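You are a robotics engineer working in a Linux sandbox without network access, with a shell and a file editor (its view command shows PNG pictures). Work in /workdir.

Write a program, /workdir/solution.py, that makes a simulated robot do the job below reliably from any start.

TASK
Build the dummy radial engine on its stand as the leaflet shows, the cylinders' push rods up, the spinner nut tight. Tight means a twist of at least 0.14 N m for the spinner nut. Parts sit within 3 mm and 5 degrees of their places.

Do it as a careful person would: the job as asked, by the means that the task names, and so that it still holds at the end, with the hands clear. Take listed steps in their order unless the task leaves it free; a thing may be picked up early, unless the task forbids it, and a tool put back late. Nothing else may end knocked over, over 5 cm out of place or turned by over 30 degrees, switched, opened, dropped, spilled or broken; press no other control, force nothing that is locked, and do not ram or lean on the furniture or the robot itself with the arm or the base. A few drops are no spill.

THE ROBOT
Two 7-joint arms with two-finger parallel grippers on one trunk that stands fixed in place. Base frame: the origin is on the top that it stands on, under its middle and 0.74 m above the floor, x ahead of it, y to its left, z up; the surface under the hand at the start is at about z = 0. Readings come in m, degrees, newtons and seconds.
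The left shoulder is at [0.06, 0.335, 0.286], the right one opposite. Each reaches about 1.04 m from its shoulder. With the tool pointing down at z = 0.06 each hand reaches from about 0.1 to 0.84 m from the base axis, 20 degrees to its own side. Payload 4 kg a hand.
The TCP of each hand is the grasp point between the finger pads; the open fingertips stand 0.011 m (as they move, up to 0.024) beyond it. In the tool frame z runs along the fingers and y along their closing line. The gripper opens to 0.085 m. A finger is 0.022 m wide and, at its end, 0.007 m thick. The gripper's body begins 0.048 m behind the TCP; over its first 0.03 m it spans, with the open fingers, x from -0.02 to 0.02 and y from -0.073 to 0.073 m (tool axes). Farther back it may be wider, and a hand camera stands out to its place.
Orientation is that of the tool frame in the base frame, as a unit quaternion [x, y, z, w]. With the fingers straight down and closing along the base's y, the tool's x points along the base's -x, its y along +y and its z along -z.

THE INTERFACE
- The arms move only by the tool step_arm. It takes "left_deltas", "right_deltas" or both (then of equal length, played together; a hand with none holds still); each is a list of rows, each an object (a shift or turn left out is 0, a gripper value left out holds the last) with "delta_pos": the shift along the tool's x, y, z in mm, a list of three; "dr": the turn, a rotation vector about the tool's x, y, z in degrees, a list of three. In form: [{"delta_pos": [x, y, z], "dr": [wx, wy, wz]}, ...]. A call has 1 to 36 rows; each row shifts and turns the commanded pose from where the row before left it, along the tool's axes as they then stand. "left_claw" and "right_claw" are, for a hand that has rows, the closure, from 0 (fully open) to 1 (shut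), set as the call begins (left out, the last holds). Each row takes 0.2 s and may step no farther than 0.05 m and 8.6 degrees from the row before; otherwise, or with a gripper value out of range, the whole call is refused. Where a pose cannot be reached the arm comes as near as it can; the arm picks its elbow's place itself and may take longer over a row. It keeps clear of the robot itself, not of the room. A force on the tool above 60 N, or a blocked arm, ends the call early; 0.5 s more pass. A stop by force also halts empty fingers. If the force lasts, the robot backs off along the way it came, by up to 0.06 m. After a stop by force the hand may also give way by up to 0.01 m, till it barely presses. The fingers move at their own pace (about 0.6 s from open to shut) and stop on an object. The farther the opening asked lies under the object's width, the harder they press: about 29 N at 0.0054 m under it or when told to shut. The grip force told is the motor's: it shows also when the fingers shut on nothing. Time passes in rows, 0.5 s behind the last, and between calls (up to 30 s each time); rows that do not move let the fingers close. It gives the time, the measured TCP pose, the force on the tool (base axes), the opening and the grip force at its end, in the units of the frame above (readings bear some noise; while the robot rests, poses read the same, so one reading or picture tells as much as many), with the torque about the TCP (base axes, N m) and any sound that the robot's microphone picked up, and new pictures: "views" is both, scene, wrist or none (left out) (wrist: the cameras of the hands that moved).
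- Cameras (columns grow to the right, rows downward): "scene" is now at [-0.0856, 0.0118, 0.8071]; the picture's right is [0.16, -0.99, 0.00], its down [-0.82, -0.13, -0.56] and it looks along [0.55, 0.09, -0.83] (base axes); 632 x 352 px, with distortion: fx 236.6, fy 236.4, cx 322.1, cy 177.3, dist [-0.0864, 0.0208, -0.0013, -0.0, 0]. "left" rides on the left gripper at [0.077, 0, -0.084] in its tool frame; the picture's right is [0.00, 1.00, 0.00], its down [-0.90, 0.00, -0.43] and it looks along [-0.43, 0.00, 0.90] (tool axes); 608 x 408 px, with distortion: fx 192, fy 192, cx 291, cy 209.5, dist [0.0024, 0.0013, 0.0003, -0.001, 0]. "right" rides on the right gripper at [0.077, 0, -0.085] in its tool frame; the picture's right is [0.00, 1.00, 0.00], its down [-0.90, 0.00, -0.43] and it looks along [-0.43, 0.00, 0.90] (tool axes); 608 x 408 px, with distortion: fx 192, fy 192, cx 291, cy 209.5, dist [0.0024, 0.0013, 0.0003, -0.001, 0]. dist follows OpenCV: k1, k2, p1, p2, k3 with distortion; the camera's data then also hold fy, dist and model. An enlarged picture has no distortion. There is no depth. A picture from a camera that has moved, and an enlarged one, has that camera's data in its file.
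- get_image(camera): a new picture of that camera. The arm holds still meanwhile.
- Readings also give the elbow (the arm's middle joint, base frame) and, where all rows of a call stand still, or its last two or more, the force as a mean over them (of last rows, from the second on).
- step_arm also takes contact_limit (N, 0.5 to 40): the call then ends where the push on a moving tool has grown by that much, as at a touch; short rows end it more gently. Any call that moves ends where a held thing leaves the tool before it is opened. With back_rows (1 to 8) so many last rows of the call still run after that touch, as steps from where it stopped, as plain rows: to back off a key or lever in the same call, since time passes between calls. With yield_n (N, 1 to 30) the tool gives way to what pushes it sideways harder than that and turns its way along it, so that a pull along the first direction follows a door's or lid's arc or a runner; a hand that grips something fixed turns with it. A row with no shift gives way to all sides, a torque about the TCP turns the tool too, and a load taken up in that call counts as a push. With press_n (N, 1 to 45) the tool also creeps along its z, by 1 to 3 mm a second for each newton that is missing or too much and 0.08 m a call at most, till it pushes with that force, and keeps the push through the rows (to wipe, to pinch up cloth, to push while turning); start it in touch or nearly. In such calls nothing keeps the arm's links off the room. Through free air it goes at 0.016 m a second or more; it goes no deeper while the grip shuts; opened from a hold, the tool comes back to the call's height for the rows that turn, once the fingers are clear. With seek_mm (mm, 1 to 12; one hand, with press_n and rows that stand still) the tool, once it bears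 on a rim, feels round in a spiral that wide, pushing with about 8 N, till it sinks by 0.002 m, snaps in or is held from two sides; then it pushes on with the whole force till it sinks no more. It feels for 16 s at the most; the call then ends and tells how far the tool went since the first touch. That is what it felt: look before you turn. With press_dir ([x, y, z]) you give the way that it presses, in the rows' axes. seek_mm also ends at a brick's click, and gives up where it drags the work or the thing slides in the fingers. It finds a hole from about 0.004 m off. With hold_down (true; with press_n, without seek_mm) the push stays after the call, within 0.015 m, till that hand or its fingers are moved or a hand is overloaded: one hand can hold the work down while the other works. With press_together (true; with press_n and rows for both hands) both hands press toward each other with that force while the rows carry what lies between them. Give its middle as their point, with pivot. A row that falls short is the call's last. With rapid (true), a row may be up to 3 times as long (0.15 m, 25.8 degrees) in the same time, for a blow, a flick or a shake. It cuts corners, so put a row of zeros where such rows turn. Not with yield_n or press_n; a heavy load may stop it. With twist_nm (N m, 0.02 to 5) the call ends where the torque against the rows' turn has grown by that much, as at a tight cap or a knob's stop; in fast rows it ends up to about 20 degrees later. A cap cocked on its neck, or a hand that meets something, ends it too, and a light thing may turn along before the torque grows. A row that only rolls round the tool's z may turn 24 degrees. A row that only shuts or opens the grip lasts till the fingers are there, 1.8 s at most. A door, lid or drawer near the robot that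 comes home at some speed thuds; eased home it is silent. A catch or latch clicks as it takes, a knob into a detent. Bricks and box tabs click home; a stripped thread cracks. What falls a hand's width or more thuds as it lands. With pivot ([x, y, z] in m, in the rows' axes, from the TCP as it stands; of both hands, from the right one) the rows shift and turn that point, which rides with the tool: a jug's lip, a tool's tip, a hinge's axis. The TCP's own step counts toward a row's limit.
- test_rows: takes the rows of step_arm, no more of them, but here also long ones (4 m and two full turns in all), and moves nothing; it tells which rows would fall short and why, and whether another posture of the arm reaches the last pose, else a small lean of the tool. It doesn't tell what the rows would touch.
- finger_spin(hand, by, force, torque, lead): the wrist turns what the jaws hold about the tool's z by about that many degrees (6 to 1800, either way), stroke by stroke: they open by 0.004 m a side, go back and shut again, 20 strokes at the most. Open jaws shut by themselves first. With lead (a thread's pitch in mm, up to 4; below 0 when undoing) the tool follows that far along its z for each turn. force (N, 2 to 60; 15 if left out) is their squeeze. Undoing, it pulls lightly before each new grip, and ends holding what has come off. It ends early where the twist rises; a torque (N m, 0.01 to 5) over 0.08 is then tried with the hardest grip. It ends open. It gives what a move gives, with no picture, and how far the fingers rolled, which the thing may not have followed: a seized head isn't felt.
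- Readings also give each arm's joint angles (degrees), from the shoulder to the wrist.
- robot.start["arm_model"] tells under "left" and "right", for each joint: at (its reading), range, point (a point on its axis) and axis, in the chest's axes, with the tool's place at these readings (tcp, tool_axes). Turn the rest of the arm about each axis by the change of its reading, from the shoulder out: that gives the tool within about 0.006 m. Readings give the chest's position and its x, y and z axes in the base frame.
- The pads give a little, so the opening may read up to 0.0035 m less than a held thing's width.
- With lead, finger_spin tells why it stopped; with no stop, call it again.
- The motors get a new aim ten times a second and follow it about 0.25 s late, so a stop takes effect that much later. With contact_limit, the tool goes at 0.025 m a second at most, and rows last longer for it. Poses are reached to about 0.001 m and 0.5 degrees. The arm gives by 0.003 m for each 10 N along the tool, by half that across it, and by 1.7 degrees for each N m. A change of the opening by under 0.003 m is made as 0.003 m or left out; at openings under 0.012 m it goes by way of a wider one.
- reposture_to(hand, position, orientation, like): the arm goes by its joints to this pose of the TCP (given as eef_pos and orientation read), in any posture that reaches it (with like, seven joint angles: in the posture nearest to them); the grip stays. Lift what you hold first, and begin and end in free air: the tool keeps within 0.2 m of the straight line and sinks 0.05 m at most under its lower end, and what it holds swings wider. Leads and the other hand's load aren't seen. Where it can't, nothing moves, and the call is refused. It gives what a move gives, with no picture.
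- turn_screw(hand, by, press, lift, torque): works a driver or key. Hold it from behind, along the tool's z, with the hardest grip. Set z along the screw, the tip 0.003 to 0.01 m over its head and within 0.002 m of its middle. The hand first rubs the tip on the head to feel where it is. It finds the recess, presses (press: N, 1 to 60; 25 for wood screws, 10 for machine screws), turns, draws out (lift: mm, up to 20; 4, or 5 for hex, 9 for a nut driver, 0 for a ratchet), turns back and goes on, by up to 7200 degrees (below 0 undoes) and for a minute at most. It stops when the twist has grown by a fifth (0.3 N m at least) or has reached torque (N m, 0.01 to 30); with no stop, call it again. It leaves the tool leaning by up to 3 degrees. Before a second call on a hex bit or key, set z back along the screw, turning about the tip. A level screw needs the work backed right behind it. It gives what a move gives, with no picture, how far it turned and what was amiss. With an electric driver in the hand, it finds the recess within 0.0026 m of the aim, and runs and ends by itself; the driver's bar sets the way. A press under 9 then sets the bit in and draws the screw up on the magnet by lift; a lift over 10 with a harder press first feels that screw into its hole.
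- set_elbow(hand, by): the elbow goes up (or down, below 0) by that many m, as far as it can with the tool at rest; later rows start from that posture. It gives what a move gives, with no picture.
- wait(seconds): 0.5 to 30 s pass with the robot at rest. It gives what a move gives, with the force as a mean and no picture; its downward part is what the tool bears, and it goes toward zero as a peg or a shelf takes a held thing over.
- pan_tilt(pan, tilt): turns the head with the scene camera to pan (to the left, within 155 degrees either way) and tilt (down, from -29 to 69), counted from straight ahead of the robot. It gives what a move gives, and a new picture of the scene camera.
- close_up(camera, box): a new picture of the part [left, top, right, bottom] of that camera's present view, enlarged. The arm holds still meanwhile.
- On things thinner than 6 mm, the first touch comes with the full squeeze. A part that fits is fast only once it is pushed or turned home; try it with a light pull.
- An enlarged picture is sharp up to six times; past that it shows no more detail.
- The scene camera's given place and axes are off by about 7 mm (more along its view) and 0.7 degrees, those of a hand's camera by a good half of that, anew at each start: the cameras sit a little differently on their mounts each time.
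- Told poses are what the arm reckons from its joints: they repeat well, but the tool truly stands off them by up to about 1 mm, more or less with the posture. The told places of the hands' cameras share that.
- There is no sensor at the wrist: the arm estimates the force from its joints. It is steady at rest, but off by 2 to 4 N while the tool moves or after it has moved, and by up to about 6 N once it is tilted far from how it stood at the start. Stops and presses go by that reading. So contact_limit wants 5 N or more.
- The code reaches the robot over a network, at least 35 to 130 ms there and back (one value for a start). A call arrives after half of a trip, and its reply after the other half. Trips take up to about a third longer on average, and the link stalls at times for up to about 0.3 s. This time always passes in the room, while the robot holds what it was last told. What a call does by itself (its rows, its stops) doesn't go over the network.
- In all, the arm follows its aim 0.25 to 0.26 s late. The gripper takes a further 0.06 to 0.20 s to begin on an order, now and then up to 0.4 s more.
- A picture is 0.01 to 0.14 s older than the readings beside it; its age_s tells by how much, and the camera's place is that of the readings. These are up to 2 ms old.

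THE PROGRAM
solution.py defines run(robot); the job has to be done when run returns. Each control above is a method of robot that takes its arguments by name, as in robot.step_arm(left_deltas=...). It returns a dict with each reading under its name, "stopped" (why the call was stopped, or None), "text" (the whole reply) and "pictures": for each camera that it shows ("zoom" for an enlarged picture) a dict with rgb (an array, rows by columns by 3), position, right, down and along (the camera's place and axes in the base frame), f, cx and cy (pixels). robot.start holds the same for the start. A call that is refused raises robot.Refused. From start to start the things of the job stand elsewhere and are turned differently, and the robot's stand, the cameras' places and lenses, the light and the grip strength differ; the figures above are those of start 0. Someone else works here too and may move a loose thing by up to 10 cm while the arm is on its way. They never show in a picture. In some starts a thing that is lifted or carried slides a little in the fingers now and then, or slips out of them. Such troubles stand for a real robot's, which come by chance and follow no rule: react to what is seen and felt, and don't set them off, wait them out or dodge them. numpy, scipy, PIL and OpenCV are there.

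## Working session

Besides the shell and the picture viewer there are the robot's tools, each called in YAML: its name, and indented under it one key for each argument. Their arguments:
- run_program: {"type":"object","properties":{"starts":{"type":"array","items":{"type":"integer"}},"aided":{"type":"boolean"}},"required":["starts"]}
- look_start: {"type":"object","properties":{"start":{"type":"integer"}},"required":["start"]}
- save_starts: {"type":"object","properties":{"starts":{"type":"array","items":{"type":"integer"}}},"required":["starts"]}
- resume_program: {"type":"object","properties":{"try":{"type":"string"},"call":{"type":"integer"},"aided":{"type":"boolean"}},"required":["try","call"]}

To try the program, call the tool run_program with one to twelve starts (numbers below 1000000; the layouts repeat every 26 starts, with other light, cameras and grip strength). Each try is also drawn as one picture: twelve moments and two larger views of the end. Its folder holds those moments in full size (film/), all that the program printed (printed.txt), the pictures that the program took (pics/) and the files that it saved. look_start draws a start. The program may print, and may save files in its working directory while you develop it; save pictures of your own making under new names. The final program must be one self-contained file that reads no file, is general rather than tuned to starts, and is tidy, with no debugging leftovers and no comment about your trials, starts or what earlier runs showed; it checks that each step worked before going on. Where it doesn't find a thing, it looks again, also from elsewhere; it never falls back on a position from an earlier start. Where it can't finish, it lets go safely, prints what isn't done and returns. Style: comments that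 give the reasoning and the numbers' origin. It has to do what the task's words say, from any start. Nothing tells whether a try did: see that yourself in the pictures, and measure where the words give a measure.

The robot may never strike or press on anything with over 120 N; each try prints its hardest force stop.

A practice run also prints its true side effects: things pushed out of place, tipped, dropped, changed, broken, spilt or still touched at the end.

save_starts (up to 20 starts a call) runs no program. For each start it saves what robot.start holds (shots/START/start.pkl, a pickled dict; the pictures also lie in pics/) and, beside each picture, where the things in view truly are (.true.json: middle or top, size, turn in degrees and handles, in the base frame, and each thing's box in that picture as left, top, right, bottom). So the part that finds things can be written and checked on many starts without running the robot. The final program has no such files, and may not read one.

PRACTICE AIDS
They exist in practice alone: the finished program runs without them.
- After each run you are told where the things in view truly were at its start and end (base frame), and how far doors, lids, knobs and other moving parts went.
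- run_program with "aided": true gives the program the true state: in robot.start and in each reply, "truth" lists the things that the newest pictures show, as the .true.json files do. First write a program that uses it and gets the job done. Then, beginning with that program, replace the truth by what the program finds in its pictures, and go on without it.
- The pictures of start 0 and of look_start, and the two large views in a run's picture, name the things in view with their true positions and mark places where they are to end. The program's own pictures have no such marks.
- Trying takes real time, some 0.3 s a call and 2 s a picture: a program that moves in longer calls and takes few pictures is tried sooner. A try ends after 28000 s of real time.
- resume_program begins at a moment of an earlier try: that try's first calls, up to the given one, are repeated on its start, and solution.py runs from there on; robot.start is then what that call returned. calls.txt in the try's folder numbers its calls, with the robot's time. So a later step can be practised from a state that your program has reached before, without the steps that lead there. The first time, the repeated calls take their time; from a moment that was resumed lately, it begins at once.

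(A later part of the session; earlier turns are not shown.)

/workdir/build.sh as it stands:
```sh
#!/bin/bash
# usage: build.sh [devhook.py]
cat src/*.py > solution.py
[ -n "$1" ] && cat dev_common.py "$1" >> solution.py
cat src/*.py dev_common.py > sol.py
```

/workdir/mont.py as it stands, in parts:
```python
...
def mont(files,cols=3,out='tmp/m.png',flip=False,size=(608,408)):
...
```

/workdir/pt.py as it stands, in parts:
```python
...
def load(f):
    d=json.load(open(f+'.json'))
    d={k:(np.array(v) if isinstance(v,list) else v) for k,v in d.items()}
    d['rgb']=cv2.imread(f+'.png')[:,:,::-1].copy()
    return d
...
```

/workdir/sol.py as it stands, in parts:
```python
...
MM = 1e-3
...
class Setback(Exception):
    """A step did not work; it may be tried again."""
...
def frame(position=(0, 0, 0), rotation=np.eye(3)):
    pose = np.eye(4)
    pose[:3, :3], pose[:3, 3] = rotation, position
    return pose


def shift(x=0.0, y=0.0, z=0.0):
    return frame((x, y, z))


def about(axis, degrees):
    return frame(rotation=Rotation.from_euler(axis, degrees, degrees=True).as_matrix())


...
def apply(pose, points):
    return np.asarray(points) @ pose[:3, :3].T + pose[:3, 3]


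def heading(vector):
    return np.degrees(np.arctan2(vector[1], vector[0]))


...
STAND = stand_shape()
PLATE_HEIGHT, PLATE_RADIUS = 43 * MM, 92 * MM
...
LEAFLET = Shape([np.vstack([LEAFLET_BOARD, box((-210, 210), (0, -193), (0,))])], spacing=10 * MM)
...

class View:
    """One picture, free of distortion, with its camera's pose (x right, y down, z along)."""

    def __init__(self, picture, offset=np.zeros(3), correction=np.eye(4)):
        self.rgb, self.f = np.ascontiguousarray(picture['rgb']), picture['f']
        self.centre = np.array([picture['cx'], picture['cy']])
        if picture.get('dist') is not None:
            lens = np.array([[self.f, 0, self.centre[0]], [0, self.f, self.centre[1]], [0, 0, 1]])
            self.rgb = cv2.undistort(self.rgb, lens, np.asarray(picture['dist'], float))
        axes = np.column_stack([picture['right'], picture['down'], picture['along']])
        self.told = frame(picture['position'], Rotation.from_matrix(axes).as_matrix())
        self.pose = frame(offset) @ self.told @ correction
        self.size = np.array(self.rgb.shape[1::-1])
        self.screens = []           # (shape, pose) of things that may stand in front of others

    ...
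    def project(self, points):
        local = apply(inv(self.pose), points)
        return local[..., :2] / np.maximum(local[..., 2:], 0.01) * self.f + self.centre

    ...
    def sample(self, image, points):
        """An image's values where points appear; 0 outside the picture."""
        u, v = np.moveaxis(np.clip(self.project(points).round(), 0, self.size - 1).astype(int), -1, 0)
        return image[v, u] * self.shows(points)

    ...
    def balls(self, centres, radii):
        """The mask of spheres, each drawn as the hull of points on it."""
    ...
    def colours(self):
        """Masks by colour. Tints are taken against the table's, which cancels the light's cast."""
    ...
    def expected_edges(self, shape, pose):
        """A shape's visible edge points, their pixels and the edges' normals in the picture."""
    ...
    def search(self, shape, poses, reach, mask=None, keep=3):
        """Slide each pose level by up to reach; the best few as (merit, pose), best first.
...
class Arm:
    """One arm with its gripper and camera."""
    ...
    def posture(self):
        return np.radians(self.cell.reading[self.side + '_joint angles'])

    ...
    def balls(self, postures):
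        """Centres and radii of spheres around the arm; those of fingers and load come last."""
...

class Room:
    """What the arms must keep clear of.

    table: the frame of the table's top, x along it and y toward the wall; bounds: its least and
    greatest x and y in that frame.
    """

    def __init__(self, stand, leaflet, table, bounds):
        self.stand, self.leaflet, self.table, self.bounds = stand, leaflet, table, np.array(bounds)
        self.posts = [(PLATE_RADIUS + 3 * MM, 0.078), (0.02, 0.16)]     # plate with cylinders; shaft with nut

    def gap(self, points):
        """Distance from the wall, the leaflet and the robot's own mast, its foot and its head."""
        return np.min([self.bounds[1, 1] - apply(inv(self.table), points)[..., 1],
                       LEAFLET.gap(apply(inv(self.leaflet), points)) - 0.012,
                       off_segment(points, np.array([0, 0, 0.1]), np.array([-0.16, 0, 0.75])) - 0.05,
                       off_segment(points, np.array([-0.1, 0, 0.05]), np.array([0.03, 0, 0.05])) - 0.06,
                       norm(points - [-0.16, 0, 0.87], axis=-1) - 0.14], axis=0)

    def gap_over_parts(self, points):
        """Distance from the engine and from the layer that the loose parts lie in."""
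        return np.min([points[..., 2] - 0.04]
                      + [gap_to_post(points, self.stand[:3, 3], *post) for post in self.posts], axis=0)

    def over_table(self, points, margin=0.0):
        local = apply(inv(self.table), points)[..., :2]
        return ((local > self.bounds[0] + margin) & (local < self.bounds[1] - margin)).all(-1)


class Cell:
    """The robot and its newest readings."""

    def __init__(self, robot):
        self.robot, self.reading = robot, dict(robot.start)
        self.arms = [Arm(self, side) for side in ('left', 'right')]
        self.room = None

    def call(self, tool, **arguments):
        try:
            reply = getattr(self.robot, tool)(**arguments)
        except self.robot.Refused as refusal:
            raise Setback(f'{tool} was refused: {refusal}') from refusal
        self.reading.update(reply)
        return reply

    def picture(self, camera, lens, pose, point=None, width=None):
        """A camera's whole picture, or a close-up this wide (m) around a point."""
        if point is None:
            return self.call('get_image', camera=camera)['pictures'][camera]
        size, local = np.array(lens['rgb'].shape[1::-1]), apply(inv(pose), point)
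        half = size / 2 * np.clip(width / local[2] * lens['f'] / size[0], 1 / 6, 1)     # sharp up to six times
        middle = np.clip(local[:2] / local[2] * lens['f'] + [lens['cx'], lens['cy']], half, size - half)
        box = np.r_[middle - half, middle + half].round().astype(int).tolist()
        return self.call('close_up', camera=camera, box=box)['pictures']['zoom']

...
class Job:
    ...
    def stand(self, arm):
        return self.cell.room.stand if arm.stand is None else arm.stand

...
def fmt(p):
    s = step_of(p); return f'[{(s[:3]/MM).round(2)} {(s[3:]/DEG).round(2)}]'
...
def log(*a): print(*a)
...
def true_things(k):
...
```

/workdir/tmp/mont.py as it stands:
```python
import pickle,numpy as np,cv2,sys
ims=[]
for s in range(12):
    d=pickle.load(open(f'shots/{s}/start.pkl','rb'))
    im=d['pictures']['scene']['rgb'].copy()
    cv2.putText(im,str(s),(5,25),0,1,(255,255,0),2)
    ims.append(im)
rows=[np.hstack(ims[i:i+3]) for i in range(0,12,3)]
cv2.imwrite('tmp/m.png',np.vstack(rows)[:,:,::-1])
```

View /workdir/start0/pics/000_scene.png

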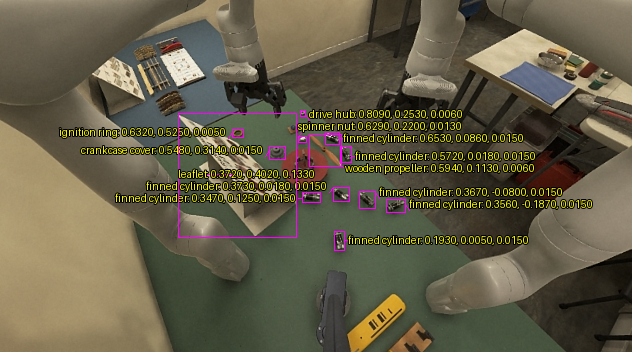

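```bash
cd /workdir && cat mont.py && ls runs runs/* | head -80 && ls shots/1 shots/1/pics && cat shots/1/pics/*scene*.true.json | head -c 2500; python -c "
import pickle
s=pickle.load(open('shots/1/start.pkl','rb'))
print({k:(v if k not in ('pictures','arm_model','text') else '...') for k,v in s.items()})
print({k:{a:(b if a!='rgb' else b.shape) for a,b in v.items()} for k,v in s['pictures'].items()})
print(s['arm_model']['left']['range'])
"
```

```text
import cv2,numpy as np,sys,glob
def mont(files,cols=3,out='tmp/m.png',flip=False,size=(608,408)):
    L=[]
    for f in files:
        im=cv2.imread(f) if isinstance(f,str) else f
        im=cv2.resize(im,size,interpolation=cv2.INTER_AREA)
        if flip: im=im[::-1,::-1].copy()
        if isinstance(f,str): cv2.putText(im,f.split('/')[-1][:-4],(3,14),0,.5,(0,255,255),1)
        L.append(im)
    while len(L)%cols: L.append(L[0]*0)
    cv2.imwrite(out,np.vstack([np.hstack(L[i:i+cols]) for i in range(0,len(L),cols)]))
if __name__=='__main__':
    mont(sys.argv[2:],int(sys.argv[1]))
runs:
002_start1
004_start1
005_start1
006_start1
007_start1
008_start1
009_start1
010_start1
011_start1
012_start1
013_start1
014_start1
015_start1

runs/002_start1:
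pics

runs/004_start1:
calls.txt
film
film.png
pics
printed.txt
solution.py

runs/005_start1:
calls.txt
film
film.png
pics
printed.txt
solution.py

runs/006_start1:
calls.txt
film
film.png
pics
printed.txt
solution.py

runs/007_start1:
calls.txt
film
film.png
pics
printed.txt
solution.py

runs/008_start1:
calls.txt
film
film.png
log.pkl
pics
printed.txt
solution.py

runs/009_start1:
calls.txt
film
film.png
log.pkl
pics
printed.txt
solution.py

runs/010_start1:
calls.txt
film
film.png
pics
printed.txt
solution.py
v001_pick.jpg
v002_hover.jpg
v003_placed.jpg
v004_pick.jpg
v005_hover.jpg
shots/1:
pics
start.pkl

shots/1/pics:
000_left.json
000_left.png
000_left.true.json
000_right.json
000_right.png
000_right.true.json
000_scene.json
000_scene.png
000_scene.true.json
{"time_s": 0.0, "things": [{"name": "finned cylinder", "centre": [0.883, 0.304, 0.015], "size": [0.063, 0.026, 0.031], "yaw": 37.0, "tilt": 0, "foot_top_z": [0.0, 0.031], "box": [372, 59, 382, 77]}, {"name": "finned cylinder", "centre": [0.575, 0.292, 0.015], "size": [0.063, 0.026, 0.031], "yaw": -74.0, "tilt": 0, "foot_top_z": [0.0, 0.031], "box": [336, 117, 357, 128]}, {"name": "finned cylinder", "centre": [0.698, 0.323, 0.015], "size": [0.063, 0.026, 0.031], "yaw": -54.0, "tilt": 0, "foot_top_z": [0.0, 0.031], "box": [343, 90, 362, 103]}, {"name": "finned cylinder", "centre": [0.77, 0.402, 0.015], "size": [0.063, 0.026, 0.031], "yaw": 164.0, "tilt": 0, "foot_top_z": [0.0, 0.031], "box": [334, 71, 349, 84]}, {"name": "finned cylinder", "centre": [0.577, 0.134, 0.015], "size": [0.063, 0.026, 0.031], "yaw": -45.0, "tilt": 0, "foot_top_z": [0.0, 0.031], "box": [381, 131, 403, 146]}, {"name": "finned cylinder", "centre": [0.68, 0.118, 0.015], "size": [0.063, 0.026, 0.031], "yaw": -22.0, "tilt": 0, "foot_top_z": [0.0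, 0.031], "box": [397, 110, 416, 128]}, {"name": "finned cylinder", "centre": [0.822, 0.203, 0.015], "size": [0.063, 0.026, 0.031], "yaw": -54.0, "tilt": 0, "foot_top_z": [0.0, 0.031], "box": [386, 79, 407, 92]}, {"name": "crankcase cover", "centre": [0.281, 0.233, 0.015], "size": [0.069, 0.069, 0.03], "yaw": -178.0, "tilt": 0, "foot_top_z": [0.0, 0.03], "box": [310, 191, 335, 213]}, {"name": "ignition ring", "centre": [0.306, 0.113, 0.005], "size": [0.046, 0.046, 0.01], "yaw": -147.0, "tilt": 0, "foot_top_z": [0.0, 0.01], "box": [356, 203, 373, 219]}, {"name": "drive hub", "centre": [0.117, 0.148, 0.006], "size": [0.026, 0.026, 0.012], "yaw": 49.0, "tilt": 0, "foot_top_z": [0.0, 0.012], "box": [318, 259, 327, 270]}, {"name": "wooden propeller", "centre": [0.373, 0.386, 0.006], "size": [0.228, 0.024, 0.012], "yaw": 16.0, "tilt": 0, "foot_top_z": [0.0, 0.012], "box": [281, 130, 302, 189]}, {"name": "propeller washer", "centre": [0.183, 0.305, 0.016], "size": [0.024, 0.024, 0.004], "yaw": 171.0, "tilt": 0, "foot_top_z": [0.014, 0.018], "box": [278, 213, 287, 221]}, {"name": "spinner nut", "centre": [0.614, 0.405, 0.013], "size": [0.026, 0.026, 0.033], "yaw": -148.0, "tilt": 90, "foot_top_z": [0.0, 0.026], "box": [317, 99, 325, 109]}, {"name": "leaflet", "centre": [0.474, -0.072, 0.133], "size": [0.42, 0.193, 0.265], "yaw": -173.0, "tilt": 0, "foot_top_z": [0.0, 0.265], "box": [396, 107, 504, 269]}]}{'stopped': None, 'text': '...', 't': 0.0, 'left_eef_pos': [0.4533, 0.4447, 0.4017], 'left_orientation': [0.0, 1.0, 0.0, 0.0], 'left_ft_force': [0.0, 0.0, 0.0], 'left_ft_torque': [0.0, 0.0, 0.0], 'left_gripper_width': 0.085, 'left_gripper_force': 0.1, 'left_joint angles': [20.7, 16.3, 52.8, 75.4, -13.0, 94.4, -150.1], 'left_elbow': [0.1779, 0.2939, 0.688], 'right_eef_pos': [0.3756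, -0.0198, 0.3406], 'right_orientation': [0.0, 1.0, 0.0, 0.0], 'right_ft_force': [0.0, 0.0, 0.0], 'right_ft_torque': [0.0, 0.0, 0.0], 'right_gripper_width': 0.085, 'right_gripper_force': 0.1, 'right_joint angles': [43.6, 18.1, -1.0, 78.5, 0.3, 83.5, 135.4], 'right_elbow': [0.1581, -0.2441, 0.686], 'chest position': [-0.0002, 0.0, 0.2857], 'chest axes': [[1.0, 0.0, 0.0], [0.0, 1.0, 0.0], [0.0, 0.0, 1.0]], 'head pan, tilt': [26.7, 56.6], 'pictures': '...', 'arm_model': '...'}
{'scene': {'position': array([-0.0932,  0.0337,  0.8066]), 'right': array([ 0.4498, -0.8931,  0.    ]), 'down': array([-0.7458, -0.3756, -0.5502]), 'along': array([ 0.4914,  0.2475, -0.835 ]), 'f': 318.3, 'cx': 322.1, 'cy': 177.3, 'fy': 318.1, 'dist': array([-0.0864,  0.0208, -0.0013, -0.    ,  0.    ]), 'model': 'radial', 'age_s': 0.03, 'rgb': (352, 632, 3)}, 'right': {'position': array([ 0.2983, -0.0196,  0.4259]), 'right': array([ 8.0e-04,  1.0e+00, -1.2e-03]), 'down': array([ 9.021e-01, -2.000e-04,  4.316e-01]), 'along': array([ 0.4316, -0.0014, -0.9021]), 'f': 192.0, 'cx': 291.0, 'cy': 209.5, 'fy': 192.0, 'dist': array([ 0.0024,  0.0013,  0.0003, -0.001 ,  0.    ]), 'model': 'radial', 'age_s': 0.038, 'rgb': (408, 608, 3)}, 'left': {'position': array([0.3769, 0.444 , 0.4856]), 'right': array([ 1.4e-03,  1.0e+00, -6.0e-04]), 'down': array([ 0.9017, -0.001 ,  0.4323]), 'along': array([ 0.4323, -0.001 , -0.9017]), 'f': 192.0, 'cx': 291.0, 'cy': 209.5, 'fy': 192.0, 'dist': array([ 0.0024,  0.0013,  0.0003, -0.001 ,  0.    ]), 'model': 'radial', 'age_s': 0.051, 'rgb': (408, 608, 3)}}
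[[-175.0, 175.0], [-126.0, 126.0], [-175.0, 175.0], [2.0, 145.0], [-175.0, 175.0], [-117.0, 117.0], [-175.0, 175.0]]
```

```bash
cd /workdir && python - <<'E'
import cv2,numpy as np,pickle,json,glob
from mont import mont
ims=[]
for k in range(26):
    s=pickle.load(open(f'shots/{k}/start.pkl','rb'))
    im=s['pictures']['scene']['rgb'][...,::-1].copy()
    cv2.putText(im,str(k),(5,30),0,1,(0,255,255),2)
    ims.append(im)
    T={}
    for f in glob.glob(f'shots/{k}/pics/*.true.json'):
        for t in json.load(open(f))['things']: T[(t['name'],tuple(t['centre']))]=t
    lf=[t for t in T.values() if t['name']=='leaflet'][0]
    print(k,'head',s['head pan, tilt'],'f',s['pictures']['scene']['f'],'L',np.round(s['left_joint angles']).astype(int),np.round(s['left_eef_pos'],2),'R',np.round(s['right_joint angles']).astype(int),np.round(s['right_eef_pos'],2),'leaf',lf['centre'][:2],lf['yaw'])
mont(ims[:13],4,'tmp/m1.png',size=(474,264)); mont(ims[13:],4,'tmp/m2.png',size=(474,264))
E
```

```text
0 head [9.0, 56.3] f 236.6 L [ -2   3 -16  91   1  87 166] [0.38 0.26 0.38] R [ 17   9 -23  81   3  91 140] [ 0.36 -0.11  0.4 ] leaf [0.372, 0.402] 52.0
1 head [26.7, 56.6] f 318.3 L [  21   16   53   75  -13   94 -150] [0.45 0.44 0.4 ] R [ 44  18  -1  78   0  84 135] [ 0.38 -0.02  0.34] leaf [0.474, -0.072] -173.0
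2 head [-0.6, 58.1] f 239.2 L [ 27  -2  -1  87   0  95 153] [0.32 0.19 0.42] R [ 24  12 -18  89   4  79 138] [ 0.37 -0.09  0.33] leaf [0.405, 0.415] 36.0
3 head [43.7, 54.0] f 276.7 L [   8   11   34   84   -6   87 -154] [0.43 0.46 0.37] R [ 46  20   0  76   0  84 134] [ 0.38 -0.    0.34] leaf [0.458, -0.115] 170.0
4 head [31.5, 65.4] f 249.3 L [  29   18   62   87  -16   85 -146] [0.45 0.44 0.34] R [ 42  19  -3  85   1  76 135] [ 0.38 -0.02  0.3 ] leaf [0.4, -0.113] 179.0
5 head [14.7, 62.9] f 271.6 L [   8   15   27   87   -7   79 -160] [0.47 0.42 0.32] R [ 21  23 -18  72   7  86 141] [ 0.45 -0.07  0.34] leaf [0.453, -0.122] 164.0
6 head [12.1, 57.3] f 251.0 L [  -1    8   27   85   -4   88 -152] [0.41 0.48 0.38] R [ 47  22  -1  75   0  83 132] [0.38 0.02 0.33] leaf [0.43, -0.07] 179.0
7 head [39.1, 59.9] f 267.8 L [  22   12   57   78  -10   95 -147] [0.42 0.47 0.41] R [ 48  22   0  74   0  83 132] [0.37 0.02 0.33] leaf [0.404, -0.097] 176.0
8 head [47.3, 63.6] f 310.3 L [109 -29  66 100  26  93 136] [0.35 0.29 0.37] R [ 48  22   0  65   0  93 132] [0.38 0.02 0.38] leaf [0.523, -0.114] 171.0
9 head [33.1, 67.3] f 267.2 L [  30   19   65   82  -17   90 -147] [0.45 0.43 0.37] R [ 34  15 -10  83   3  82 136] [ 0.37 -0.05  0.34] leaf [0.37, -0.126] -177.0
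10 head [22.6, 60.1] f 295.6 L [ 42  -8  16  94   2  94 154] [0.3  0.22 0.41] R [ 42  15   0  70   0  95 138] [ 0.37 -0.05  0.41] leaf [0.477, -0.123] -171.0
11 head [20.5, 55.7] f 299.6 L [  15   13   42   86   -8   85 -152] [0.43 0.45 0.36] R [ 49  22   2  80  -1  78 134] [0.38 0.01 0.3 ] leaf [0.48, -0.088] -166.0
12 head [-19.9, 55.4] f 315.1 L [ 44  34   5  40  -3 106 139] [ 0.46 -0.03  0.41] R [ -24    1    7   91    0   88 -150] [ 0.34 -0.49  0.39] leaf [0.511, 0.076] -9.0
13 head [-34.7, 55.9] f 255.0 L [ 49  37   8  42  -5 100 136] [ 0.45 -0.08  0.37] R [  -2   26   43   75  -18   86 -137] [ 0.48 -0.55  0.33] leaf [0.533, 0.075] -18.0
14 head [-5.0, 63.8] f 309.4 L [   2   22   42   81  -15   83 -141] [0.47 0.52 0.32] R [ 46  19   1  69   0  92 135] [ 0.38 -0.01  0.38] leaf [0.389, -0.122] 174.0
15 head [15.3, 58.4] f 261.6 L [ -12   11   29   82   -5   88 -140] [0.38 0.55 0.38] R [ 46  20   0  72   0  88 133] [0.38 0.01 0.36] leaf [0.548, -0.025] -179.0
16 head [20.9, 54.1] f 248.6 L [  36   28   71   85  -26   86 -146] [0.49 0.39 0.32] R [ 28  24 -11  64   5  92 142] [ 0.46 -0.05  0.37] leaf [0.525, -0.128] 175.0
17 head [-41.8, 62.5] f 303.0 L [ 21  37 -22  51  13  94 142] [0.54 0.05 0.33] R [111 -32  65 103  29  92 132] [ 0.35 -0.3   0.35] leaf [0.421, 0.059] 5.0
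18 head [24.9, 54.9] f 320.9 L [   1    4   20   84   -1   92 -161] [0.39 0.43 0.41] R [ 52  25   3  68  -1  86 130] [0.37 0.05 0.34] leaf [0.501, -0.074] -173.0
19 head [-14.5, 60.1] f 314.0 L [ 36  45  -4  41   3  94 141] [ 0.54 -0.04  0.3 ] R [  -6   14   33   90   -8   78 -140] [ 0.4  -0.54  0.32] leaf [0.445, 0.084] 9.0
20 head [-39.2, 64.4] f 306.1 L [ 30  40  -9  45   6  95 144] [0.54 0.01 0.33] R [  25   14   58   86  -12   86 -147] [ 0.43 -0.46  0.36] leaf [0.499, 0.109] -14.0
21 head [27.3, 59.8] f 307.2 L [  11    4   31   85   -2   92 -161] [0.39 0.43 0.41] R [ 48  22   0  65   0  93 132] [0.38 0.02 0.38] leaf [0.56, -0.07] -171.0
22 head [44.0, 59.1] f 286.6 L [  28   25   58   80  -21   86 -151] [0.5  0.4  0.33] R [ 40  18  -5  81   2  81 134] [ 0.38 -0.02  0.33] leaf [0.49, -0.093] -178.0
23 head [34.0, 58.2] f 302.7 L [  30   22   63   79  -19   90 -149] [0.48 0.41 0.37] R [ 42  15   0  70   0  95 138] [ 0.37 -0.04  0.41] leaf [0.378, -0.13] 178.0
24 head [22.3, 59.1] f 249.6 L [  -6   11   31   76   -6   94 -145] [0.4  0.52 0.41] R [ 50  25   0  76   0  79 131] [0.37 0.04 0.3 ] leaf [0.371, -0.136] 175.0
25 head [24.1, 56.5] f 253.4 L [  13   12   41   82   -8   89 -152] [0.43 0.46 0.38] R [ 39  19  -7  86   2  76 134] [ 0.37 -0.03  0.3 ] leaf [0.395, -0.067] 169.0
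```

View /workdir/tmp/m1.png

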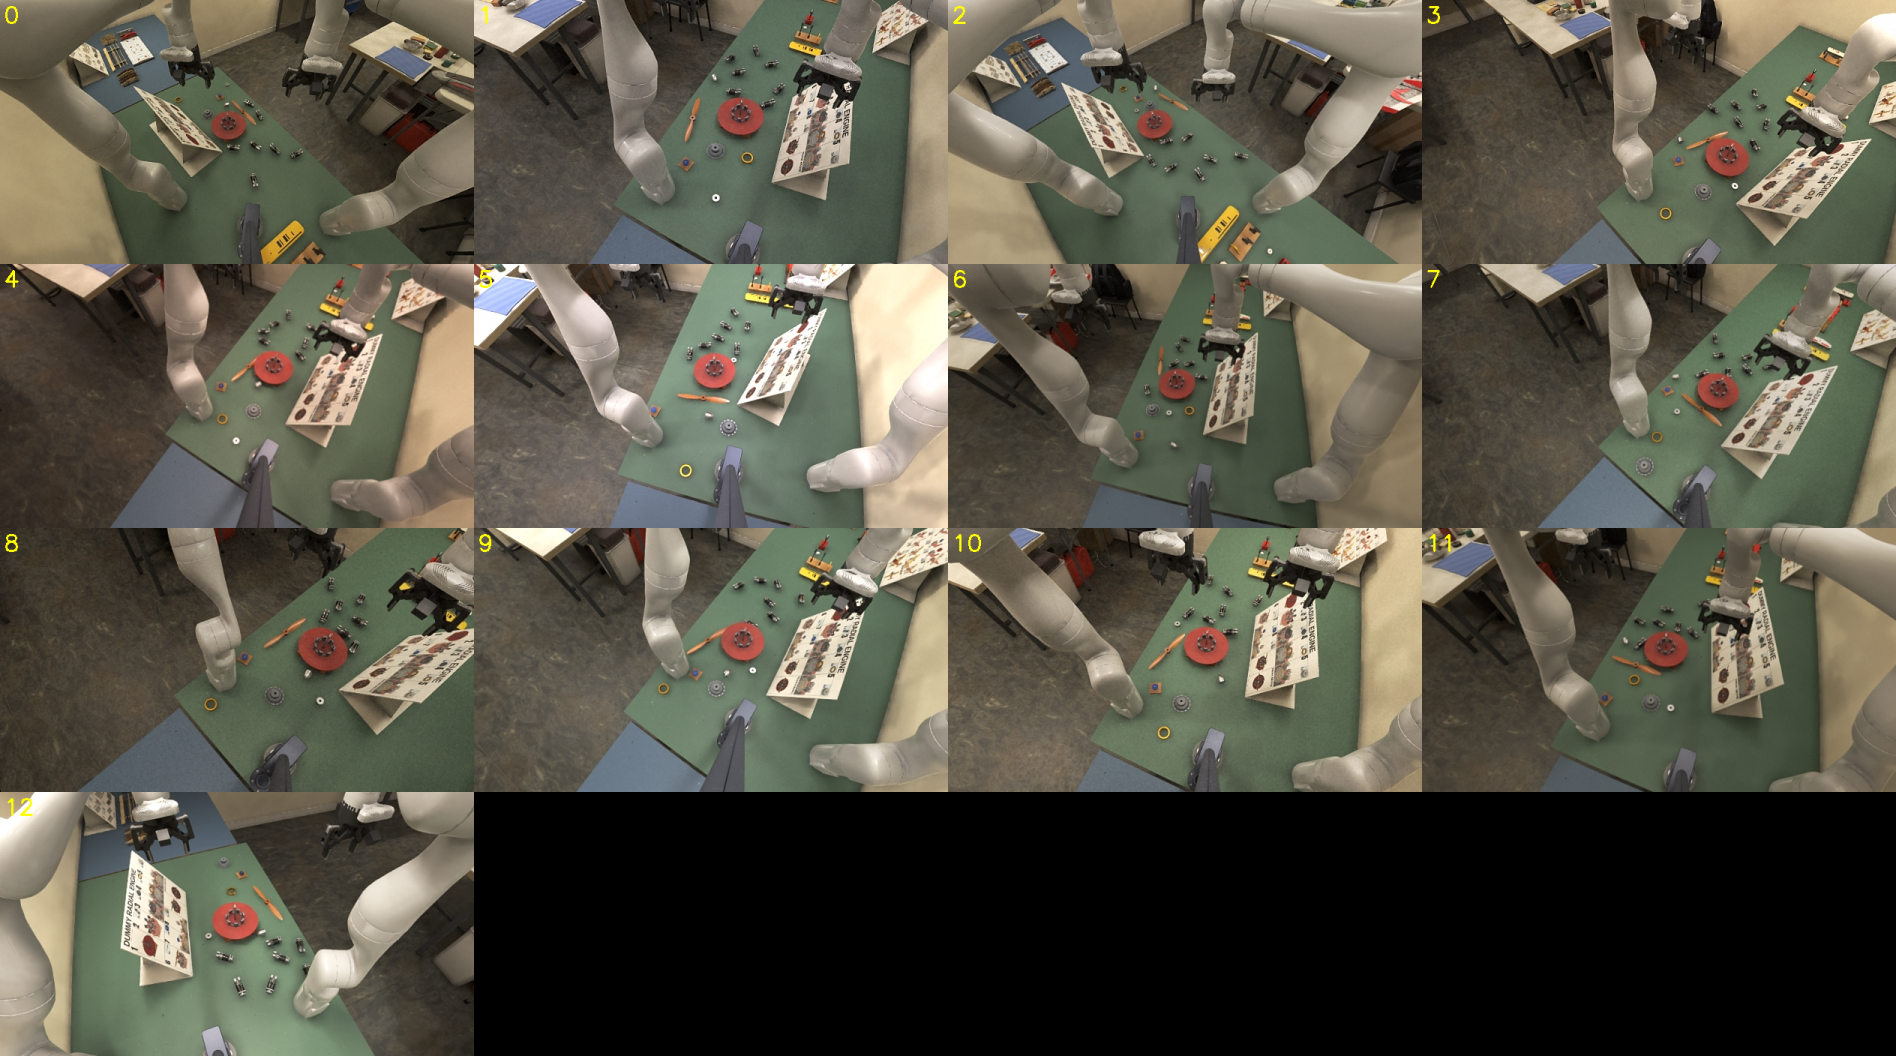

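View /workdir/tmp/m2.png

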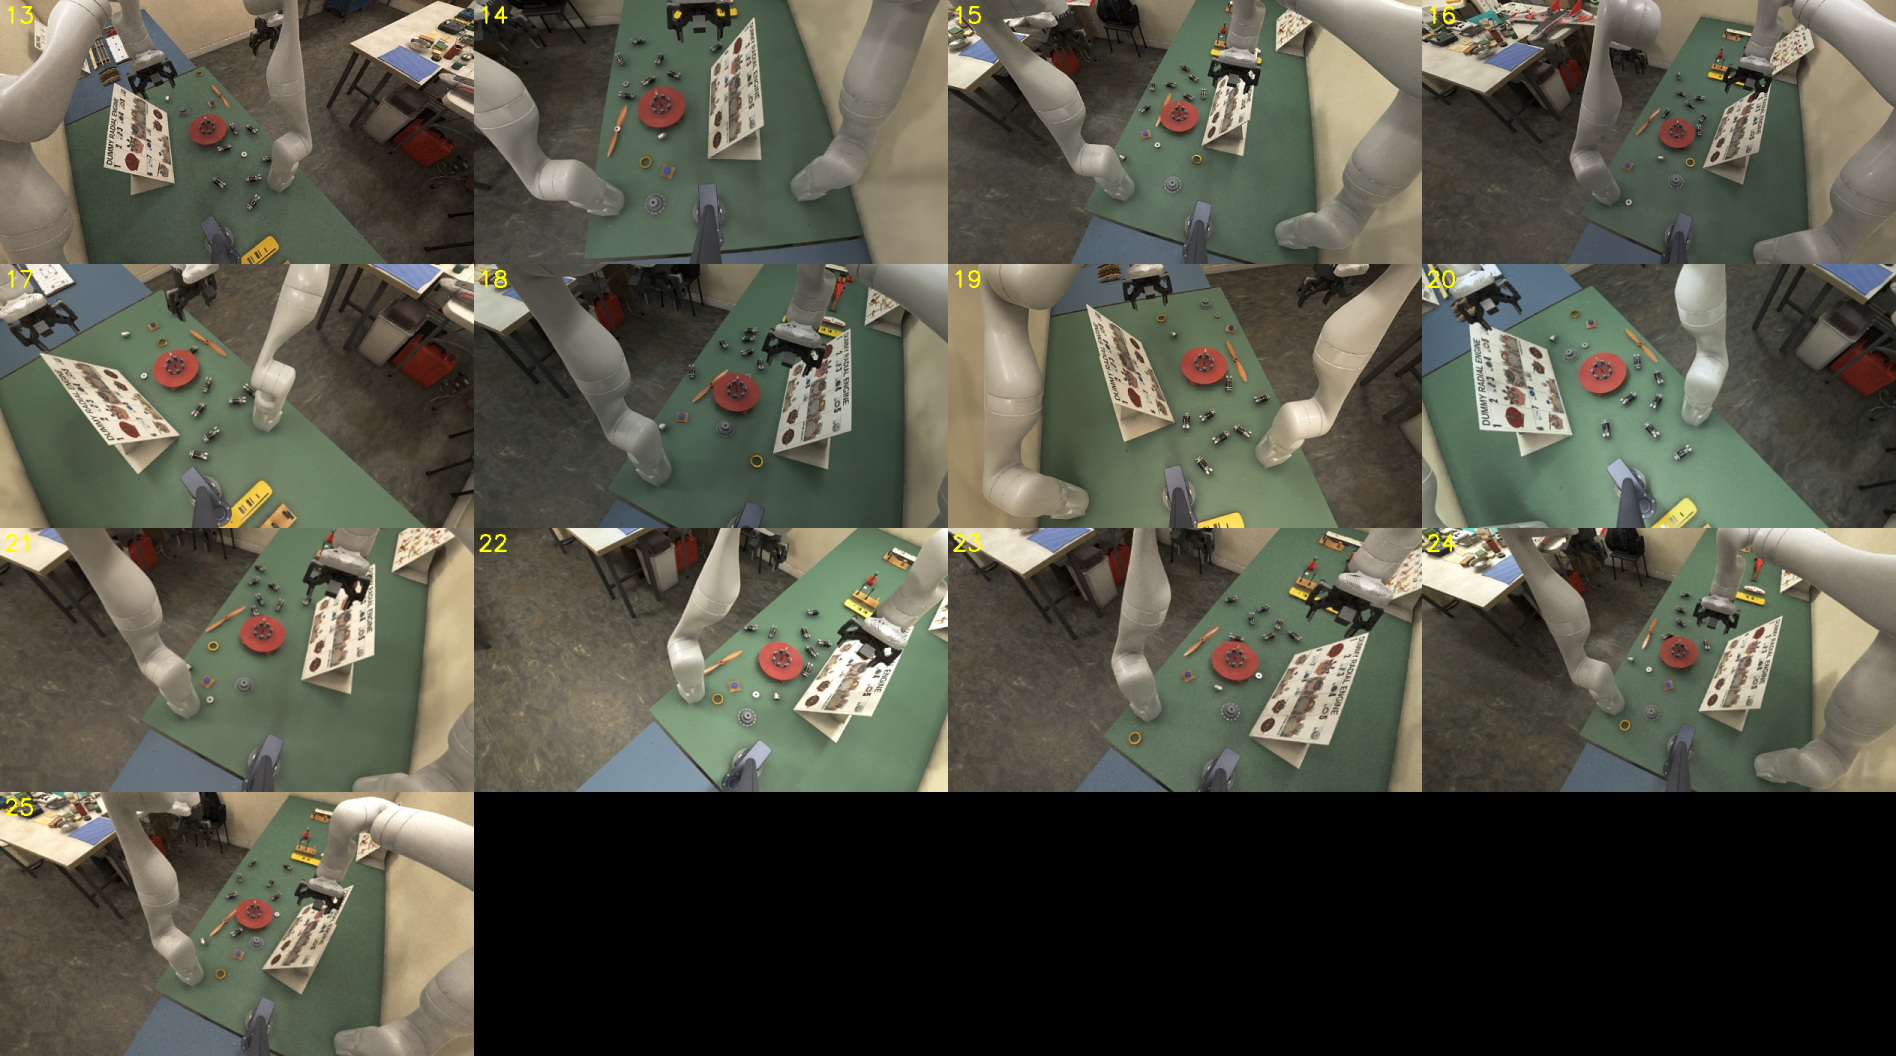

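```bash
cd /workdir && python - <<'E'
import re
p='src/e_cell.py'; s=open(p).read()
s=s[:s.index('class Cell:')]+'''class Head:
    """The scene camera on its mast."""

    def __init__(self, cell):
        self.cell, self.lens = cell, cell.reading['pictures']['scene']
        self.offset = np.zeros(3)       # from this camera's reckoning of places to that of the arms

    def turn(self, pan, tilt):
        self.lens = self.cell.call('pan_tilt', pan=float(pan), tilt=float(tilt))['pictures']['scene']
        return View(self.lens, self.offset)

    def look(self, point=None, width=None):
        """The camera's whole view, or a close-up this wide around a point."""
        pose = View(self.lens, self.offset).pose
        return View(self.cell.picture('scene', self.lens, pose, point, width), self.offset)


class Cell:
    """The robot and its newest readings."""

    def __init__(self, robot):
        self.robot, self.reading = robot, dict(robot.start)
        self.head, self.arms = Head(self), [Arm(self, side) for side in ('left', 'right')]
        self.room = None

    def call(self, tool, **arguments):
        try:
            reply = getattr(self.robot, tool)(**arguments)
        except self.robot.Refused as refusal:
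            raise Setback(f'{tool} was refused: {refusal}') from refusal
        self.reading.update(reply)
        return reply

    def picture(self, camera, lens, pose, point=None, width=None):
        """A camera's whole picture, or a close-up this wide (m) around a point."""
        if point is None:
            return self.call('get_image', camera=camera)['pictures'][camera]
        size, local = np.array(lens['rgb'].shape[1::-1]), apply(inv(pose), point)
        half = size / 2 * np.clip(width / local[2] * lens['f'] / size[0], 1 / 6, 1)     # sharp up to six times
        pixel = cv2.projectPoints(local[None], np.zeros(3), np.zeros(3), matrix_of(lens), lens['dist'])[0].ravel()
        middle = np.clip(pixel, half, size - half)
        box = np.r_[middle - half, middle + half].round().astype(int).tolist()
        return self.call('close_up', camera=camera, box=box)['pictures']['zoom']

    def robot_in(self, view):
        """The mask of what the robot itself may hide in a view."""
        mask = view.balls(MAST_BALLS[:, :3], MAST_BALLS[:, 3])
        for arm in self.arms:
            centres, radii = arm.balls(arm.posture[None])
            column = arm.chain.points[1] * [[1, 1, share] for share in np.linspace(0, 1, 6)]
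            mask |= view.balls(np.vstack([centres[0], column]), np.r_[radii, [0.075] * 6])
        return mask > 0
'''
s=s.replace('''class Room:
''','''# Spheres over the foot of the mast and along its pole: x, y, z and radius.
MAST_BALLS = np.array([(x, 0, 0.04, 0.065) for x in (-0.1, -0.05, 0, 0.04)]
                      + [(-0.16 * share, 0, 0.1 + 0.65 * share, 0.04) for share in np.linspace(0, 0.7, 10)])


class Room:
''')
open(p,'w').write(s)
p='src/c_view.py'; s=open(p).read()
s=s.replace('''            lens = np.array([[self.f, 0, self.centre[0]], [0, self.f, self.centre[1]], [0, 0, 1]])
            self.rgb = cv2.undistort(self.rgb, lens, np.asarray(picture['dist'], float))
''','''            self.rgb = cv2.undistort(self.rgb, matrix_of(picture), np.asarray(picture['dist'], float))
''')
s=s.replace('''class View:
''','''def matrix_of(picture):
    return np.array([[picture['f'], 0, picture['cx']], [0, picture['f'], picture['cy']], [0, 0, 1]])


class View:
''')
open(p,'w').write(s)
E
cat > src/f_survey.py <<'E'

# ---------------------------------------------------------------- finding the stand, the table and the leaflet

def level_grid(height, cell=0.01, reach=1.3):
    """Points of a level plane all round the robot, as rows by columns by 3."""
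    steps = np.arange(-reach, reach, cell)
    return np.stack([*np.meshgrid(steps, steps), np.full((len(steps),) * 2, height)], -1)


def find_plate(views):
    """The middle of a red disc of the plate's size that has the table's green around it."""
    grid = level_grid(PLATE_HEIGHT, 5 * MM)
    radius = norm(level_grid(0, 5 * MM, 0.1301), axis=2)
    plate = (radius > 0.045) & (radius < PLATE_RADIUS)
    around = (radius > PLATE_RADIUS) & (radius < 0.13)

    def share(colour, kernel):
        seen = np.max([view.sample(view.colours[colour], grid) for view in views], axis=0)
        return cv2.filter2D(seen.astype(np.float32), -1, (kernel / kernel.sum()).astype(np.float32))

    merit = share('red', plate) * (0.5 + share('table', around)) - share('red', around)
    if merit.max() < 0.5:
        raise Setback('the stand is not in sight')
    return grid[np.unravel_index(merit.argmax(), merit.shape)]


def find_top(views):
    """Points of the green top, and the heading in which it is longest."""
    grid = level_grid(0)
    green = np.max([view.sample(view.colours['table'], grid) for view in views], axis=0).astype(np.uint8)
    green = cv2.morphologyEx(green, cv2.MORPH_OPEN, np.ones((5, 5), np.uint8))
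    _, labels, stats, _ = cv2.connectedComponentsWithStats(green)
    points = grid[(stats[labels, cv2.CC_STAT_AREA] > 300) & (green > 0)]        # patches of 3 dm2 and more
    if len(points) < 3000:
        raise Setback('the table is not in sight')
    return points, min(np.arange(0, 180, 0.5), key=lambda turn: np.ptp(points @ about('z', turn)[:3, 1]))


def find_leaflet(view, hidden, plate, along):
    """The leaflet stands along the table, a hand's length or two from the stand, and faces it."""
    mask = np.where(hidden, 0.5, ~view.colours['table'])
    found = []
    for facing in along, along + 180:
        for distance in 0.13, 0.25:
            pose = frame(plate * [1, 1, 0]) @ about('z', facing) @ shift(y=-distance)
            found += view.search(LEAFLET, [pose @ about('z', turn) for turn in range(-24, 25, 6)], 0.15, mask, 2)
    found = [view.search(LEAFLET, [pose @ about('z', turn) for turn in range(-9, 10, 3)], 0.04, mask)[0]
             for _, pose in found]
    return max(found, key=lambda item: item[0], default=(0, None))


def survey_room(cell, views):
    plate, (top, along) = find_plate(views), find_top(views)
    merit, leaflet = max((find_leaflet(view, cell.robot_in(view), plate, along) for view in views),
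                         key=lambda item: item[0])
    log('leaflet', round(merit, 2))  # DEV
    if merit < 0.6:
        raise Setback('the leaflet is not in sight')
    table = about('z', along if about('z', along)[:3, 1] @ leaflet[:3, 1] < 0 else along + 180)
    local = apply(inv(table), top)[:, :2]
    bounds = np.array([local.min(0), local.max(0)])
    # The wall rises from the top's rear edge. The arms stand clear of it, which bounds the head's error.
    bounds[1, 1] = max(bounds[1, 1], *(arm.chain.points[1] @ table[:3, 1] + 0.1 for arm in cell.arms))
    return Room(frame(plate) @ table @ about('z', 90), leaflet, table, bounds)
E
cat > t_room.py <<'E'
import pickle, time, sys
from sol import *
from mont import mont
ims=[]
for k in range(26):
    class R:
        Refused=ValueError
        start=pickle.load(open(f'shots/{k}/start.pkl','rb'))
    cell=Cell(R); v=View(R.start['pictures']['scene']); t=time.time()
    try: room=survey_room(cell,[v])
    except Setback as e: print(k,e); continue
    _,lf=true_things(k)
    TL=frame(np.r_[lf['centre'][:2],0])@about('z',lf['yaw']+180)@shift(y=.0965)
    print(k,round(time.time()-t,1),room.stand[:2,3].round(3),round(heading(room.table[:3,0]),1),room.bounds.round(2).tolist(),'leaf err',fmt(inv(TL)@room.leaflet), [round(a.chain.points[1]@room.table[:3,1],2) for a in cell.arms])
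    im=v.rgb[...,::-1].copy()
    im[cell.robot_in(v)]//=2
    for P,c in((room.leaflet,(0,255,255)),(TL,(255,0,255))):
        for u in v.expected_edges(LEAFLET,P)[1]: cv2.circle(im,tuple(u.round().astype(int)),1,c,-1)
    for y in room.bounds[:,1]:
        for u in v.project(apply(room.table,[[x,y,0] for x in np.arange(*room.bounds[:,0],.02)])): cv2.circle(im,tuple(np.clip(u,-999,999).round().astype(int)),1,(255,255,0),-1)
    for u in v.expected_edges(STAND,room.stand)[1][::3]: cv2.circle(im,tuple(u.round().astype(int)),0,(0,255,255),-1)
    cv2.putText(im,str(k),(5,30),0,1,(0,255,255),2); ims.append(im)
mont(ims[:12],3,'tmp/m1.png',size=(632,352)); mont(ims[12:24],3,'tmp/m2.png',size=(632,352))
E
./build.sh && python t_room.py
```

```text
leaflet 1.25
0 0.6 [0.46 0.17] 45.5 [[-0.46, -0.47], [0.98, 0.45]] leaf err [[ 1.59 -6.91 -0.  ] [0.  0.  2.5]] [np.float64(0.19), np.float64(-0.28)]
leaflet 0.98
1 0.7 [0.48 0.21] 180.0 [[-1.29, -0.46], [0.04, 0.46]] leaf err [[27.15 -2.9  -0.  ] [ 0.  0. -1.]] [np.float64(-0.34), np.float64(0.34)]
leaflet 1.36
2 0.5 [0.45 0.18] 45.0 [[-0.62, -0.44], [0.96, 0.45]] leaf err [[ -2.95 -14.83  -0.  ] [0. 0. 3.]] [np.float64(0.19), np.float64(-0.28)]
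leaflet 1.1
3 0.6 [0.4  0.16] 180.0 [[-1.29, -0.41], [0.11, 0.45]] leaf err [[-5.27  3.03 -0.  ] [0. 0. 1.]] [np.float64(-0.34), np.float64(0.34)]
leaflet 1.08
4 0.6 [0.405 0.165] 180.0 [[-1.29, -0.42], [0.12, 0.49]] leaf err [[-4.92  8.24 -0.  ] [0. 0. 1.]] [np.float64(-0.34), np.float64(0.34)]
leaflet 1.43
5 0.6 [0.41  0.155] 180.0 [[-1.29, -0.41], [0.11, 0.51]] leaf err [[11.94 -2.99 -0.  ] [0. 0. 1.]] [np.float64(-0.34), np.float64(0.34)]
leaflet 1.15
6 0.5 [0.46 0.2 ] 180.0 [[-1.29, -0.45], [0.06, 0.45]] leaf err [[ 4.97 -5.27 -0.  ] [0. 0. 1.]] [np.float64(-0.34), np.float64(0.34)]
leaflet 1.14
7 0.5 [0.42 0.16] 180.0 [[-1.29, -0.41], [0.1, 0.5]] leaf err [[14.62  5.15  0.  ] [0. 0. 1.]] [np.float64(-0.34), np.float64(0.34)]
leaflet 1.35
8 0.6 [0.4   0.155] 180.0 [[-1.29, -0.4], [0.12, 0.44]] leaf err [[ 1.81 -4.52 -0.  ] [0. 0. 0.]] [np.float64(-0.34), np.float64(0.34)]
leaflet 1.14
9 0.6 [0.3  0.16] 180.0 [[-1.29, -0.4], [0.21, 0.49]] leaf err [[-6.04  8.77  0.  ] [0. 0. 0.]] [np.float64(-0.34), np.float64(0.34)]
leaflet 1.13
10 0.7 [0.405 0.16 ] 180.0 [[-1.29, -0.41], [0.1, 0.48]] leaf err [[ 0.26  9.04 -0.  ] [0. 0. 0.]] [np.float64(-0.34), np.float64(0.34)]
leaflet 0.94
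11 0.6 [0.465 0.22 ] 180.0 [[-1.29, -0.48], [0.05, 0.44]] leaf err [[22.55  1.02 -0.  ] [ 0.  0. -2.]] [np.float64(-0.34), np.float64(0.34)]
leaflet 1.13
12 0.7 [ 0.44 -0.19] 0.0 [[-0.13, -0.43], [0.95, 0.46]] leaf err [[ 13.28 -13.66  -0.  ] [ 0.  0. -0.]] [np.float64(0.34), np.float64(-0.34)]
leaflet 1.08
13 0.6 [ 0.445 -0.215] 0.0 [[-0.36, -0.46], [0.96, 0.44]] leaf err [[ 5.32 13.15 -0.  ] [0. 0. 0.]] [np.float64(0.34), np.float64(-0.34)]
leaflet 1.22
14 0.6 [0.41 0.16] 180.0 [[-1.12, -0.41], [0.11, 0.5]] leaf err [[ 2.72  1.51 -0.  ] [ 0.  0. -0.]] [np.float64(-0.34), np.float64(0.34)]
leaflet 0.99
15 0.6 [0.445 0.22 ] 180.0 [[-1.29, -0.47], [0.07, 0.44]] leaf err [[-2.8   7.82 -0.  ] [ 0.  0. -1.]] [np.float64(-0.34), np.float64(0.34)]
leaflet 1.22
16 0.6 [0.46  0.165] 180.0 [[-1.29, -0.42], [0.06, 0.49]] leaf err [[-2.95 10.34  0.  ] [0. 0. 2.]] [np.float64(-0.34), np.float64(0.34)]
leaflet 1.19
17 0.6 [ 0.465 -0.2  ] 0.5 [[-0.47, -0.45], [0.99, 0.46]] leaf err [[-15.76 -12.98  -0.  ] [0.  0.  1.5]] [np.float64(0.33), np.float64(-0.34)]
leaflet 1.04
18 0.6 [0.455 0.195] 180.0 [[-1.29, -0.45], [0.06, 0.46]] leaf err [[  0.2  -10.94   0.  ] [ 0.  0. -1.]] [np.float64(-0.34), np.float64(0.34)]
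leaflet 1.45
19 0.6 [ 0.465 -0.22 ] 0.0 [[-0.18, -0.47], [0.99, 0.44]] leaf err [[-11.47   8.73  -0.  ] [0. 0. 0.]] [np.float64(0.34), np.float64(-0.34)]
leaflet 1.08
20 0.7 [ 0.405 -0.155] 0.0 [[-0.43, -0.4], [0.93, 0.49]] leaf err [[ 3.41 -1.73 -0.  ] [ 0.  0. -1.]] [np.float64(0.34), np.float64(-0.34)]
leaflet 1.01
21 0.7 [0.455 0.22 ] -179.0 [[-1.3, -0.46], [0.06, 0.44]] leaf err [[ 9.04 15.12 -0.  ] [0. 0. 1.]] [np.float64(-0.33), np.float64(0.34)]
leaflet 0.94
22 0.6 [0.41  0.175] -179.5 [[-1.29, -0.42], [0.1, 0.46]] leaf err [[ 0.95 26.04 -0.  ] [0.  0.  1.5]] [np.float64(-0.33), np.float64(0.34)]
leaflet 1.15
23 0.7 [0.4  0.16] 180.0 [[-1.29, -0.4], [0.11, 0.49]] leaf err [[-6.33  7.4   0.  ] [ 0.  0. -1.]] [np.float64(-0.34), np.float64(0.34)]
leaflet 1.3
24 0.6 [0.405 0.155] 180.0 [[-1.29, -0.4], [0.11, 0.51]] leaf err [[ 4.97 -3.67 -0.  ] [ 0.  0. -1.]] [np.float64(-0.34), np.float64(0.34)]
leaflet 1.26
25 0.6 [0.465 0.21 ] 180.0 [[-1.29, -0.46], [0.06, 0.45]] leaf err [[10.59  2.9  -0.  ] [ 0.  0. -1.]] [np.float64(-0.34), np.float64(0.34)]
```

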